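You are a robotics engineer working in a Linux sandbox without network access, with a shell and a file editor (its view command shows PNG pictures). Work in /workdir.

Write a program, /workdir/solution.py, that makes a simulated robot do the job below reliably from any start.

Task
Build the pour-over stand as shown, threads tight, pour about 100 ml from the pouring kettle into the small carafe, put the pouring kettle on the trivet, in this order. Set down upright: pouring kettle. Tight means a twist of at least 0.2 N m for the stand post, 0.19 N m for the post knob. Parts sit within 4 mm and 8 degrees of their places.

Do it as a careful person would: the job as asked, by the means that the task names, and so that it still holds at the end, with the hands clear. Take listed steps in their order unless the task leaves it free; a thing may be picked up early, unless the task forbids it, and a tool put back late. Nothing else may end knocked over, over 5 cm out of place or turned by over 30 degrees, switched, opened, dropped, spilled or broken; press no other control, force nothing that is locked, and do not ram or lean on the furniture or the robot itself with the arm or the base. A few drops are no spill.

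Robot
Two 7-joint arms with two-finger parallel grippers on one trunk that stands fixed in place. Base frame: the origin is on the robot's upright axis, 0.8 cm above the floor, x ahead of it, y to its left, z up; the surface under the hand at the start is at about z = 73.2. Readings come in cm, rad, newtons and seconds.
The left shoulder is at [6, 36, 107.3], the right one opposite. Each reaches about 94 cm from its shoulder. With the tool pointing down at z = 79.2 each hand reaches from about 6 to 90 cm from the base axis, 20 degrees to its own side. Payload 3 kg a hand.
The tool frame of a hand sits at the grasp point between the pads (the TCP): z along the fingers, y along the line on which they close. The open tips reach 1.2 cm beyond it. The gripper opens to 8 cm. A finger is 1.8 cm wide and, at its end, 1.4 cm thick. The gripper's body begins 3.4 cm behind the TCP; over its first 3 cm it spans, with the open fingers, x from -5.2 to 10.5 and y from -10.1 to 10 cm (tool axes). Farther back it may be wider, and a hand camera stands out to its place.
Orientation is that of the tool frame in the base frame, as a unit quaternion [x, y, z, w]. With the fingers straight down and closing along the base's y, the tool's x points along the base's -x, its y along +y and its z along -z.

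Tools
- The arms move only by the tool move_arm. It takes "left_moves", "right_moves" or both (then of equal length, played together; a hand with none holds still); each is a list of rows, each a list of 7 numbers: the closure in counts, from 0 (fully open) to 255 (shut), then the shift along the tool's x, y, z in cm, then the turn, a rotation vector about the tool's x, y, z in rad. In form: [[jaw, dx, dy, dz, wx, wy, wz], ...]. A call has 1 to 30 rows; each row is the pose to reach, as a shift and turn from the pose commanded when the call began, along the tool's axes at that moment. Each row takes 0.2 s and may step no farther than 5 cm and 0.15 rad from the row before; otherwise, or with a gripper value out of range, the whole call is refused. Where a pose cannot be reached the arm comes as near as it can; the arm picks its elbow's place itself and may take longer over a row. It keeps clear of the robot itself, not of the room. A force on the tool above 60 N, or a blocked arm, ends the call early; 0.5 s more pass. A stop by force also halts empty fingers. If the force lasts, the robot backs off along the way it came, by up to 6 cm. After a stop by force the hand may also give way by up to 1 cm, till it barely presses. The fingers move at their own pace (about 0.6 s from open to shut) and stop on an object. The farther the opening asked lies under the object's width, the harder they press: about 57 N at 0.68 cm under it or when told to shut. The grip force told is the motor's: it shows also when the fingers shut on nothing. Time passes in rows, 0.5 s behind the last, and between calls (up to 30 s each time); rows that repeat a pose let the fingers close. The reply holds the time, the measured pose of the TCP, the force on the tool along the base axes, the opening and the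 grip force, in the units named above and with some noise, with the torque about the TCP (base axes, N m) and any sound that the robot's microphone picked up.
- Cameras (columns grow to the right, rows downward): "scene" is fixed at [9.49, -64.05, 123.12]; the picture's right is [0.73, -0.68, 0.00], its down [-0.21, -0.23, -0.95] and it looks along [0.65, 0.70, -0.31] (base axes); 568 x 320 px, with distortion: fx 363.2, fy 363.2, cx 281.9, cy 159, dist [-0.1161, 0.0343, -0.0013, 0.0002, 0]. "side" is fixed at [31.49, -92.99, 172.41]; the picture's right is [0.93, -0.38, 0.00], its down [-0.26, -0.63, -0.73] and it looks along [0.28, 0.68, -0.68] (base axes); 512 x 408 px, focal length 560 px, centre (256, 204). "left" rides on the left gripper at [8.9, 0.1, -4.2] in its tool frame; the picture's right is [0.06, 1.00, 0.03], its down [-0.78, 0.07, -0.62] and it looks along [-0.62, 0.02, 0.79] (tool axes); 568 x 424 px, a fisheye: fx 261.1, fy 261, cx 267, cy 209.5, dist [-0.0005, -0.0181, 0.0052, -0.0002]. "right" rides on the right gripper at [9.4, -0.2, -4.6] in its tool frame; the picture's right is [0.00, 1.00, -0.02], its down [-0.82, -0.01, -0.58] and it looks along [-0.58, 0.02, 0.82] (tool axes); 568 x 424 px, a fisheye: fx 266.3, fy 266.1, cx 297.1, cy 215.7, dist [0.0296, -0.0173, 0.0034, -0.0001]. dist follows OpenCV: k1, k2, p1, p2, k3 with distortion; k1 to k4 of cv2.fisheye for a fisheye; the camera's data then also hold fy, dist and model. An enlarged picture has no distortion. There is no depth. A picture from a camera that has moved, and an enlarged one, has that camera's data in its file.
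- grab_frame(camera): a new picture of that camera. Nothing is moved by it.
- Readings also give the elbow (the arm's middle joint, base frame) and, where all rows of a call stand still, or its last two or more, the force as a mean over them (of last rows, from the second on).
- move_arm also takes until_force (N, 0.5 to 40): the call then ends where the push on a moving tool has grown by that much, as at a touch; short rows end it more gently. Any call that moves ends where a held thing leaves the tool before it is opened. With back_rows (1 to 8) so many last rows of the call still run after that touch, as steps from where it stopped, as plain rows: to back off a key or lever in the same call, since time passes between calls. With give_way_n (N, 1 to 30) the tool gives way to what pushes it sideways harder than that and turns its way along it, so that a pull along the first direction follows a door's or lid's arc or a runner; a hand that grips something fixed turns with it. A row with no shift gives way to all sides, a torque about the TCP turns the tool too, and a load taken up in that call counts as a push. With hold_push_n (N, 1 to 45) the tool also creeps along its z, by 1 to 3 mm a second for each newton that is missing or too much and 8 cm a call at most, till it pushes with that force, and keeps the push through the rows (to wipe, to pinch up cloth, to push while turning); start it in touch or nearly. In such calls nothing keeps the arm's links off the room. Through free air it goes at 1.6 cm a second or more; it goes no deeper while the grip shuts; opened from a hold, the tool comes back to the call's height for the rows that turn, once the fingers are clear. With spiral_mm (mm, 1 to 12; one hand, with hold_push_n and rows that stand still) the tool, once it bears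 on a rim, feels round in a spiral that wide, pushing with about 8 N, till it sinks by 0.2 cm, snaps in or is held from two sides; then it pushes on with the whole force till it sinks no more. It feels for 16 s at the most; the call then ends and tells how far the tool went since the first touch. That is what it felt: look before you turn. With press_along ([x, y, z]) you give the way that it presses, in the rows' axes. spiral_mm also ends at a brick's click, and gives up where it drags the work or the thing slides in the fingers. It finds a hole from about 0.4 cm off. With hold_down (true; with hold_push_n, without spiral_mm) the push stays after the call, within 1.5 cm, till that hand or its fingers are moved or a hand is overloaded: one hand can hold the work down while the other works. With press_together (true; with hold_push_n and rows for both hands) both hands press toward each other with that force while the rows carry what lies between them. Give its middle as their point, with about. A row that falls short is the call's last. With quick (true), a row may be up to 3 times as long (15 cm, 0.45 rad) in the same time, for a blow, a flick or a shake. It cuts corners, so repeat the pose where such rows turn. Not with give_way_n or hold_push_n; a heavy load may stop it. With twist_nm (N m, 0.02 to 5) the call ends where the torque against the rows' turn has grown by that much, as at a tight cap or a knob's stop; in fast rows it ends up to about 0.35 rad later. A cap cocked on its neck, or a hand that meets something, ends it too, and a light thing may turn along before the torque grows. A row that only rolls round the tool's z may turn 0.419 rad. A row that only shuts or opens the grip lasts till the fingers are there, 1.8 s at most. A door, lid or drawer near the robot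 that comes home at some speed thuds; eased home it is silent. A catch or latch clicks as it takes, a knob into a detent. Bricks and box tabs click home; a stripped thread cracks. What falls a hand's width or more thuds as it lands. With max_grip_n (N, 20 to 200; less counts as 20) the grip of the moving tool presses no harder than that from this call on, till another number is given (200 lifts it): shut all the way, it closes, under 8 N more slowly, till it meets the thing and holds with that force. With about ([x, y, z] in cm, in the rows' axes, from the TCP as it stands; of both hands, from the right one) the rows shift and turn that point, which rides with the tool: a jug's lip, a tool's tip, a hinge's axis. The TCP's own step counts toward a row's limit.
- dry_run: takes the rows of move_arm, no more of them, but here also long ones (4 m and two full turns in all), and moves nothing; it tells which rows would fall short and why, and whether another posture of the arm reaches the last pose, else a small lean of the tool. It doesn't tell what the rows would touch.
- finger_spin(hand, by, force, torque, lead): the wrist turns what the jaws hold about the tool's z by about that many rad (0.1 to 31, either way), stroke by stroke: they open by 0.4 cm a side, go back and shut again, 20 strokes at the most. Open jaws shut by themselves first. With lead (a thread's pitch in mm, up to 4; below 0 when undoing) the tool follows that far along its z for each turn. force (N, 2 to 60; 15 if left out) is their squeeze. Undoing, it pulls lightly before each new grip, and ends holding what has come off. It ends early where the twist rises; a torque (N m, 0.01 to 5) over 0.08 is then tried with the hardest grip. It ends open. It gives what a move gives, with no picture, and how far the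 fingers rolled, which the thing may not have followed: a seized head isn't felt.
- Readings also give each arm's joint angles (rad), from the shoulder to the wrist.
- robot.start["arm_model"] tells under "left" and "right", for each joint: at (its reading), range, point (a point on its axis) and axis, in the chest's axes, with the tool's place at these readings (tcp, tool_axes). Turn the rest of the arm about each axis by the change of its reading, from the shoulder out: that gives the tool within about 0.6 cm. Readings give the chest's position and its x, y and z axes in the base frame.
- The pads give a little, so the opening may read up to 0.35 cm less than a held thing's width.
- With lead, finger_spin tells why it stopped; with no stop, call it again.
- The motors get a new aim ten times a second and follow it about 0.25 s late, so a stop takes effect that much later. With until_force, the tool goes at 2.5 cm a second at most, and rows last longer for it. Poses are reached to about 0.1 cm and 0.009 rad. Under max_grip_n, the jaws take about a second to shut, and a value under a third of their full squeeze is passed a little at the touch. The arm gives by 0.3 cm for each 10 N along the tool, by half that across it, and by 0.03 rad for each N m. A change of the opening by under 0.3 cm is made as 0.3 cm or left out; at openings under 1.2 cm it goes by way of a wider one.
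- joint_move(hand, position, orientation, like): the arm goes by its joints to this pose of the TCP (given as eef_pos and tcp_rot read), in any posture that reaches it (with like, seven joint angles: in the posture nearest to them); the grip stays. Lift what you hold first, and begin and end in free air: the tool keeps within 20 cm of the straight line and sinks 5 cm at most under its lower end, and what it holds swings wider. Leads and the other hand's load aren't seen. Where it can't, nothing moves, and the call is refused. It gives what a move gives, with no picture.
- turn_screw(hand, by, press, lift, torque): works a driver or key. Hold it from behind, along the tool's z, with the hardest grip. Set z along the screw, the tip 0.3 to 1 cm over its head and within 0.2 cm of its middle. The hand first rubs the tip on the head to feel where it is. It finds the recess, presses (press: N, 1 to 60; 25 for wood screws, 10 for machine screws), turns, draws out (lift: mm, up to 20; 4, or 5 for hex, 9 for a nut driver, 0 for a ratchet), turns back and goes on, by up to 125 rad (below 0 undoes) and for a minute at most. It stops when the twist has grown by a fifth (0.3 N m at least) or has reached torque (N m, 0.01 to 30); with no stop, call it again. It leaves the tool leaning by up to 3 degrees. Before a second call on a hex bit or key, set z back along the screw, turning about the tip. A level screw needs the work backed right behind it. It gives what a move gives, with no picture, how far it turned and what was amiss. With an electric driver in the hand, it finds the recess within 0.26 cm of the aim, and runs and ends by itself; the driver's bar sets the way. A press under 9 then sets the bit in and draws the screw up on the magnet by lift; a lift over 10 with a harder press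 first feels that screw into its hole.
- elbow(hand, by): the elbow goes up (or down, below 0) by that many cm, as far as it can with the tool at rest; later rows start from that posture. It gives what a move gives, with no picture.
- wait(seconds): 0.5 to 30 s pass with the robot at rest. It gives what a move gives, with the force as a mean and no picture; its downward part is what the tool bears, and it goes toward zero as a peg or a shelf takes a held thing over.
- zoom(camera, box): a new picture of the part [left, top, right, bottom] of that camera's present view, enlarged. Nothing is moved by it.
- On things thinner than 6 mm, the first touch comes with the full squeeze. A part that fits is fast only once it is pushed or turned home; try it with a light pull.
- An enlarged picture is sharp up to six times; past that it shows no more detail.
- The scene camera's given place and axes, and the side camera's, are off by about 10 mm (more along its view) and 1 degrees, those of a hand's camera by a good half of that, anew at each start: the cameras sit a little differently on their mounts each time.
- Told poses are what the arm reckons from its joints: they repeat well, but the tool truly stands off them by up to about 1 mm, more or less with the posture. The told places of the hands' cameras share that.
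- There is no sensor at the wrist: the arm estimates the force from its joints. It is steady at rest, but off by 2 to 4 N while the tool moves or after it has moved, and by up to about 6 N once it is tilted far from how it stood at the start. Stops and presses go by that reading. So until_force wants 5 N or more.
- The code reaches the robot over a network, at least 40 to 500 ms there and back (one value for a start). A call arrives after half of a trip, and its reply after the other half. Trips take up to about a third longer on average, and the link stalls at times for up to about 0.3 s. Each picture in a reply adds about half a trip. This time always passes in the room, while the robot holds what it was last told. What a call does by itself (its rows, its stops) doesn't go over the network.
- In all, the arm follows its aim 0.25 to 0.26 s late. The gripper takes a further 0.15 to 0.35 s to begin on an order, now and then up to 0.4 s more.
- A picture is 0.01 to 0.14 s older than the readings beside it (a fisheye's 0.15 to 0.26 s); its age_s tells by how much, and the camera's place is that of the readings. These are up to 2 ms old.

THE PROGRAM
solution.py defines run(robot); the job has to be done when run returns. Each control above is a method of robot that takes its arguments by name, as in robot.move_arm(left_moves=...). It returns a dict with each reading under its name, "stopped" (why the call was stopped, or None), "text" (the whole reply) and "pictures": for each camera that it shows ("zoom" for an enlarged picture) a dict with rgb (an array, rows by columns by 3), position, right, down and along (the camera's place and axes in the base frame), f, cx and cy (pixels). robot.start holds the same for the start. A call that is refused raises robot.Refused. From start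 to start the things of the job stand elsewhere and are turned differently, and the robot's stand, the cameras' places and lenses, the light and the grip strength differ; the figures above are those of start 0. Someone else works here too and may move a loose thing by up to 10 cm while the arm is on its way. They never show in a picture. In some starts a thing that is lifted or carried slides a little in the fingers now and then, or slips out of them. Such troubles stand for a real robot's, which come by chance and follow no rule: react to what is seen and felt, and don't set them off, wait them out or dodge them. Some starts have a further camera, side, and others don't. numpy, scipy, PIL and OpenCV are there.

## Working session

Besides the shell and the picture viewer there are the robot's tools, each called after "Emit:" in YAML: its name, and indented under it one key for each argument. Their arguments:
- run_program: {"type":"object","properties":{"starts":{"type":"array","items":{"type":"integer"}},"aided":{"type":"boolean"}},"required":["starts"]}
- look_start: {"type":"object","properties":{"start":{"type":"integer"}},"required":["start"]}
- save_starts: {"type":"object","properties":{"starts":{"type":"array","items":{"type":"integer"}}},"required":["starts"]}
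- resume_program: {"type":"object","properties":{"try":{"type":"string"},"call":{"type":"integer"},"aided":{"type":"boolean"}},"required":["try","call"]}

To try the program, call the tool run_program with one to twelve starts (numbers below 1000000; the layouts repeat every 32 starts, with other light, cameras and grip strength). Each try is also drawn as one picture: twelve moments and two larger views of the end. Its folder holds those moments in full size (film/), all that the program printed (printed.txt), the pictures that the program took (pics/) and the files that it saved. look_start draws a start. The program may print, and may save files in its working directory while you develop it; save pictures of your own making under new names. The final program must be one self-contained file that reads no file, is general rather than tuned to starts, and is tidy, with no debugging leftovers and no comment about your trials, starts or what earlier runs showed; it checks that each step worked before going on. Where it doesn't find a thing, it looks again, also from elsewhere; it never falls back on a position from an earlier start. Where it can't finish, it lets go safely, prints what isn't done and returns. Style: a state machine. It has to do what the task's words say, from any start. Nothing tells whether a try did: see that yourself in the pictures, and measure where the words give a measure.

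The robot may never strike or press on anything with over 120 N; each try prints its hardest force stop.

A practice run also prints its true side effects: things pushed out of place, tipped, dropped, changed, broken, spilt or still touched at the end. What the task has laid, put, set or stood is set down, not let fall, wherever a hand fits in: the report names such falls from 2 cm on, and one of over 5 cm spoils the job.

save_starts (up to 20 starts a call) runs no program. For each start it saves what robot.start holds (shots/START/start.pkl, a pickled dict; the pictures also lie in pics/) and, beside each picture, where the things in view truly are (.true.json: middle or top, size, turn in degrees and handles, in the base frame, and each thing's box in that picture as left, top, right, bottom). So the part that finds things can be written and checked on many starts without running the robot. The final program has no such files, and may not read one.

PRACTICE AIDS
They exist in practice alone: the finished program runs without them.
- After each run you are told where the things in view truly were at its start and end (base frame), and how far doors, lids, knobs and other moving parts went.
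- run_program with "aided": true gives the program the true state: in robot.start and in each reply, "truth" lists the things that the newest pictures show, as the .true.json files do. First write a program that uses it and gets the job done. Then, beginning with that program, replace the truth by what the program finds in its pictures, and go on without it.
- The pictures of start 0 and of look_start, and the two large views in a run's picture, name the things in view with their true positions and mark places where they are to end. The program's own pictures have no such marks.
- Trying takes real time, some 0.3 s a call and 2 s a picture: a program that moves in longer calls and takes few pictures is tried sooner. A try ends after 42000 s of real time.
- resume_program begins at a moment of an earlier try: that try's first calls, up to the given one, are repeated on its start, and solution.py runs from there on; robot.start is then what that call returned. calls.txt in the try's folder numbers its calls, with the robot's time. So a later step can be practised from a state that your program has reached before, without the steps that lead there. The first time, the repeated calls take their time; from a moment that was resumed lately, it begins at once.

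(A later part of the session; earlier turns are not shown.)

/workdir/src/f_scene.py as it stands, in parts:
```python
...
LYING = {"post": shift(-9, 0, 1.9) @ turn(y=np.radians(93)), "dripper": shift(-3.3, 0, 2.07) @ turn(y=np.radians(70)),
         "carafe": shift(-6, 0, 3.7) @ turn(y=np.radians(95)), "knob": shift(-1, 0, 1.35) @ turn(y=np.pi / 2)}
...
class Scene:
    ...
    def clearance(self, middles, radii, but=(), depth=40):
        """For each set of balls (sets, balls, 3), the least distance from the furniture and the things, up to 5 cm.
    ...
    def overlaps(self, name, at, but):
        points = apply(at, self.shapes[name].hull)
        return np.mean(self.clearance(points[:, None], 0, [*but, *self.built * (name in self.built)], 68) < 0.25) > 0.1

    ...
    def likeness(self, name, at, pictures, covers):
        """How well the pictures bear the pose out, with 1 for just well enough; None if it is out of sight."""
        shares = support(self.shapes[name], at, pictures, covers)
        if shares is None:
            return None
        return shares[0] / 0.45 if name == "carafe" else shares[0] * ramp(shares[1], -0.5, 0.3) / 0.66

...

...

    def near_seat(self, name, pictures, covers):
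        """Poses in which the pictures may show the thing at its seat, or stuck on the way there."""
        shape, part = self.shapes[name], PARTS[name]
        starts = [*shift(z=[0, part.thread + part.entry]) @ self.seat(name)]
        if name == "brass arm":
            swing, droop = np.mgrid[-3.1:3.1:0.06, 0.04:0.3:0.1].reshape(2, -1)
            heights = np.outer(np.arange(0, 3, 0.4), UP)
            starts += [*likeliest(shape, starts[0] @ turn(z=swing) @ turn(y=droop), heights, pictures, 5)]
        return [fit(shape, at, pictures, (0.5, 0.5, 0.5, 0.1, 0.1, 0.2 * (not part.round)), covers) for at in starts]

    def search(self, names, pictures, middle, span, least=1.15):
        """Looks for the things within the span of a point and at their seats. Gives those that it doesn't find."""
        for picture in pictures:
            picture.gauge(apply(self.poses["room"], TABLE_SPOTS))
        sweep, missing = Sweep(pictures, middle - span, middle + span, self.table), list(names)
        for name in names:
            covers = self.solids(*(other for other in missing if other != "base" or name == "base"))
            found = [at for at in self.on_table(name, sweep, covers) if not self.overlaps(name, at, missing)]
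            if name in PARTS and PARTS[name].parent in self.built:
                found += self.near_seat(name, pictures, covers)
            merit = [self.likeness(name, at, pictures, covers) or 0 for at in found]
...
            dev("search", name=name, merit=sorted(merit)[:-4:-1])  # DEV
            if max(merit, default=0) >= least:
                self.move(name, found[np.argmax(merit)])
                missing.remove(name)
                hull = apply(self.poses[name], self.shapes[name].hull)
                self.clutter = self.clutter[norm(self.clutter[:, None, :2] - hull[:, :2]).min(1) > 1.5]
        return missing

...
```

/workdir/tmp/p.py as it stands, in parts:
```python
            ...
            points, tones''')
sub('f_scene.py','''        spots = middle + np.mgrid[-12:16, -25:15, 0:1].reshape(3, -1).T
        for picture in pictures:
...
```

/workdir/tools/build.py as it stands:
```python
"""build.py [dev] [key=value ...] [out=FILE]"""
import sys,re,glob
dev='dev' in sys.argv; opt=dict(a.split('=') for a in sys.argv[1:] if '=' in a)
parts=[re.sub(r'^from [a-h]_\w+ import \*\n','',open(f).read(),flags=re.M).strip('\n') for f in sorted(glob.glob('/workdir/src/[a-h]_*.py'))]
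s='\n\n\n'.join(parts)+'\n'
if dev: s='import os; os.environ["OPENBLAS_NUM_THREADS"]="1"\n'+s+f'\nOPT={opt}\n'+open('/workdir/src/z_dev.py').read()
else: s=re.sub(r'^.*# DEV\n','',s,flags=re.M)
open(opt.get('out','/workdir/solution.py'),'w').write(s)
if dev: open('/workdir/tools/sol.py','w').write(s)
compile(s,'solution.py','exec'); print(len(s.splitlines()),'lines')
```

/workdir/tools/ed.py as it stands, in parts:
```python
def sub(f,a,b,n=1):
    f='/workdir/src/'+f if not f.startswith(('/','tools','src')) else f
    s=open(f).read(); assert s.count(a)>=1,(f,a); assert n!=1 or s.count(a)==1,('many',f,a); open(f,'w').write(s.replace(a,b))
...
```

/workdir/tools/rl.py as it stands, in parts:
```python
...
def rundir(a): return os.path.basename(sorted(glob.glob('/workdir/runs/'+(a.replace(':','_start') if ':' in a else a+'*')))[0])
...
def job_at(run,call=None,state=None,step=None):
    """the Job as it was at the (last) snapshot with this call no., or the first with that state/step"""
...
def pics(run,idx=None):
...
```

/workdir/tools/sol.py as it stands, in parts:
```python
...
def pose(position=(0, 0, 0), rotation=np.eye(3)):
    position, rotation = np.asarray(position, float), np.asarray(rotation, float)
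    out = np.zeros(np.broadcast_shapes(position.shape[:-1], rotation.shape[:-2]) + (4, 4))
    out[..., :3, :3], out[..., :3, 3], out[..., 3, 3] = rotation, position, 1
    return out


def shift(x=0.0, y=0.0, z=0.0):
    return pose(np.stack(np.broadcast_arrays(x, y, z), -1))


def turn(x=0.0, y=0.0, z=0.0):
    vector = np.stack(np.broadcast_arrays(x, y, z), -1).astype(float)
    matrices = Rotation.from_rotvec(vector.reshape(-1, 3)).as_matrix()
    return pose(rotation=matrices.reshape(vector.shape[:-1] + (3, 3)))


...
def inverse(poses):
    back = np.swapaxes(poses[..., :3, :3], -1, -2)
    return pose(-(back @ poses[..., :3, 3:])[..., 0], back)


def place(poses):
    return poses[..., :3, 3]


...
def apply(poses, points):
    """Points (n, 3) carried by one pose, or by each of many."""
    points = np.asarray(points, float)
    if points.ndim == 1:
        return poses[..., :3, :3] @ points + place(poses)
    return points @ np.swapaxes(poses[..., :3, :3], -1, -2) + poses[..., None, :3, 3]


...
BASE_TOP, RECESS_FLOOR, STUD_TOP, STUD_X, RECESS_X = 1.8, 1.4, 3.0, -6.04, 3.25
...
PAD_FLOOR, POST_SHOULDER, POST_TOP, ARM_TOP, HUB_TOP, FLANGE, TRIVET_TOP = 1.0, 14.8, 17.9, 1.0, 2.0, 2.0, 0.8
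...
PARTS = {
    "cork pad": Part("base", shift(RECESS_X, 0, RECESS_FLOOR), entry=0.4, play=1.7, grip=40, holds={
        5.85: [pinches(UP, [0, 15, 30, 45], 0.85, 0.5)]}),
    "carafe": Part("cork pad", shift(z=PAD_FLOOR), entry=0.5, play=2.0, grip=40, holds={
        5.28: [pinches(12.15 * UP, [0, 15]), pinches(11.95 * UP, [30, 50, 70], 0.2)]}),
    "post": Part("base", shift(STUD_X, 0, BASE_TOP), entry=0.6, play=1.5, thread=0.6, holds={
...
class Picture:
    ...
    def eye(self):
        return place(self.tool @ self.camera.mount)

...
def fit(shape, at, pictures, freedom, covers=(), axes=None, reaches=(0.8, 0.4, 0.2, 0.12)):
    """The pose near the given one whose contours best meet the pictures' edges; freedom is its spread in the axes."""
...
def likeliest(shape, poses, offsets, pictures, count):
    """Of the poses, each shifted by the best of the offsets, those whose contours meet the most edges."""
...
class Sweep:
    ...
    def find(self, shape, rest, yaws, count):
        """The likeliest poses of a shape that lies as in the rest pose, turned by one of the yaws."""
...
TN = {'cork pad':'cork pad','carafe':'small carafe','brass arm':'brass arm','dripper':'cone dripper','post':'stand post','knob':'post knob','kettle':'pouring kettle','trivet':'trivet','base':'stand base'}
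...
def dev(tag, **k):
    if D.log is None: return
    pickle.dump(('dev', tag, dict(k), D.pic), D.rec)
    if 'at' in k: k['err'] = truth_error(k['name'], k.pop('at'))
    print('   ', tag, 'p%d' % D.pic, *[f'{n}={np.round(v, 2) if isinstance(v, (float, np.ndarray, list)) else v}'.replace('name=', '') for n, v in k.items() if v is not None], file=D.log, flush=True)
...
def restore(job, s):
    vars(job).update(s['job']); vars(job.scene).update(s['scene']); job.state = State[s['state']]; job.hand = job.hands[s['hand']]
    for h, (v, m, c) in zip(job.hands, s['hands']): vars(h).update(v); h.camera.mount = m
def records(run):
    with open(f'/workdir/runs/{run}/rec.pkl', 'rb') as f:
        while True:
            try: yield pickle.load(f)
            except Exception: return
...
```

```bash
cd /workdir && grep -c propped src/f_scene.py; PYTHONPATH=tools python - <<'E'
from ed import sub
sub('f_scene.py','''    def near_seat(self, name, pictures, covers):''','''    def propped(self, name, sweep, covers, but):
        """Poses in which the swept pictures may show the thing lying wholly or partly on another, flat one."""
        shape, found = self.shapes[name], []
        for rest, height in product([np.eye(4)] + [LYING.get(name)] * (name in LYING), (TRIVET_TOP, BASE_TOP)):
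            turns = 1 if PARTS[name].round and rest[2, 2] > 0.9 else 48
            for start in sweep.find(shape, shift(z=height) @ rest, np.arange(turns) * np.pi / 24, 3):
                middle = pose(apply(start, shape.middle))
                leaning = middle @ turn(*np.mgrid[-0.3:0.31:0.15, -0.3:0.31:0.15].reshape(2, -1)) @ inverse(middle)
                offsets = np.mgrid[-0.6:0.7:0.3, -0.6:0.7:0.3, -0.6:0.7:0.3].reshape(3, -1).T
                found += [fit(shape, at, sweep.pictures, (1, 1, 1, 0.1, 0.1, 0.1), covers, reaches=(0.4, 0.2, 0.12))
                          for at in [start, *likeliest(shape, leaning @ start, offsets, sweep.pictures, 2)]]
        return [at for at in found if self.clearance(apply(at, shape.hull)[None], 0, but)[0] < 0.4
                and apply(at, shape.hull)[:, 2].min() > self.table - 0.3
                and not self.overlaps(name, shift(z=0.7) @ at, but)]

    def near_seat(self, name, pictures, covers):''')
sub('f_scene.py','''            merit = [self.likeness(name, at, pictures, covers) or 0 for at in found]
            dev("search"''','''            merit = [self.likeness(name, at, pictures, covers) or 0 for at in found]
            if name in PARTS and name in self.poses and max(merit, default=0) < 1.3:
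                for at in self.propped(name, sweep, covers, missing):
                    found.append(at)
                    merit.append((self.likeness(name, at, pictures, covers) or 0) - 0.08)
            dev("search"''')
E
python tools/build.py dev bad=9 out=tmp/dev.py; cd tools; cat > f2.py <<'E'
"""f2.py RUN:start ...: replays every search of these runs offline with the present code"""
from rl import *
import sol
from multiprocessing import Pool
def one(run):
    out=[]; truth={}; T={}; S=[]; pic=-1; snap=None
    for r in records(rundir(run)):
        if r[0]=='pic': pic=r[3]
        if r[0]=='call': truth={**truth,**{t['name']:t for t in r[3].get('truth') or [] if 'centre' in t}}; T.setdefault(pic,truth)
        if r[0]=='snap' and r[2]['state']=='SEARCH' and r[2]['job']['lost']: S.append((r[2],pic+1,[]))
        if r[0]=='pic' and r[2]['state']=='SEARCH': S[-1][2].append(pic)
    P={p.idx:p for p in pics(run,{i for s in S for i in s[2]})}; job=job_at(run,state='SURVEY') if S else None
    for snap,first,idx in S[:4]:
        for look in range(1,len(idx)):
            restore(job,pickle.loads(pickle.dumps(snap))); sc=job.scene; name=job.lost[0]; M={}
            sol.dev=lambda tag,**k: M.update(k)
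            target=apply(sc.poses[name],sc.shapes[name].middle) if name in sc.poses and look<4 else place(sc.poses['base'])+sc.poses['room'][:3,1]*18
            t=time.time(); miss=sc.search([name],[P[i] for i in idx[:look+1]][-3:],target,20+5*look,1.19-.04*look); tr=T[idx[look]].get(TN[name])
            line=f'{run} p{idx[look]} {name} look {look} {np.round(M["merit"],2)} {time.time()-t:.0f}s'
            if not miss and tr: line+=f' err {apply(sc.poses[name],sc.shapes[name].middle)-tr["centre"]} tilt {np.degrees(np.arccos(min(sc.poses[name][2,2],1))):.0f}/{tr["tilt"]}'
            out.append(line)
            if not miss: break
    return out
with Pool(2) as Q:
    for o in Q.imap(one,sys.argv[1:]): print('\n'.join(o))
E
timeout 550 python f2.py 083:1004 083:1039 083:325 083:313 083:1029 083:1127 083:1013
```

```text
0
2314 lines
083:1004 p17 post look 1 [1.35 1.35 1.12] 3s err [-0.18 -0.02 -0.33] tilt 90/90
083:1004 p24 cork pad look 1 [1.4  1.4  1.39] 3s err [-0.  -0.1 -0.2] tilt 2/0
083:1004 p30 cork pad look 1 [1.37 1.36 1.35] 3s err [ 0.05 -0.06 -0.12] tilt 7/0
083:1004 p36 cork pad look 1 [1.4  1.38 1.38] 3s err [-0.01 -0.11 -0.18] tilt 6/0
083:1039 p21 cork pad look 1 [1.38 0.74 0.59] 1s err [ 0.    0.05 -0.12] tilt 0/0
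083:1039 p28 cork pad look 1 [1.42 1.41 1.41] 3s err [ 0.09 -0.   -0.16] tilt 6/8
083:1039 p43 cork pad look 1 [1.48 1.42 0.3 ] 1s err [-0.02  0.03 -0.13] tilt 1/6
083:1039 p126 brass arm look 1 [1.47 1.46 1.46] 3s err [ 0.05 -0.07 -0.14] tilt 2/3
083:325 p65 post look 1 [1.46 0.56 0.56] 2s err [-0.01 -0.04 -0.27] tilt 0/0
083:325 p104 knob look 1 [1.44 1.1  1.1 ] 1s err [-0.1  -0.09 -0.27] tilt 0/0
083:313 p37 post look 1 [1.39 0.43 0.41] 2s err [-0.12  0.11 -0.06] tilt 0/0
083:313 p43 post look 1 [1.4  0.59 0.56] 2s err [-0.09  0.04 -0.06] tilt 0/0
083:1029 p138 dripper look 1 [1.46 0.94 0.68] 3s err [-0.03  0.08 -0.25] tilt 0/0
083:1127 p53 post look 1 [1.32 1.31 1.3 ] 2s err [ 0.02  0.04 -0.03] tilt 93/94
083:1127 p67 post look 1 [1.34 1.34 1.34] 2s err [ 0.16 -0.02 -0.15] tilt 93/93
083:1013 p134 base look 1 [1.37 1.15 0.76] 1s err [ 0.08  0.04 -0.14] tilt 0/0
```

```bash
cd /workdir && ls && wc -l src/* && ls runs | tail -20
```

```text
data
pics
runs
shots
solution.py
src
start0
tmp
tools
      0 src/__pycache__
    109 src/a_geometry.py
    131 src/b_shapes.py
    114 src/c_things.py
    366 src/d_vision.py
    213 src/e_kinematics.py
    286 src/f_scene.py
    419 src/g_planner.py
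    611 src/h_job.py
     69 src/x_explore.py
     25 src/x_head.py
     69 src/z_dev.py
   2412 totalwc: src/__pycache__: Is a directory
```

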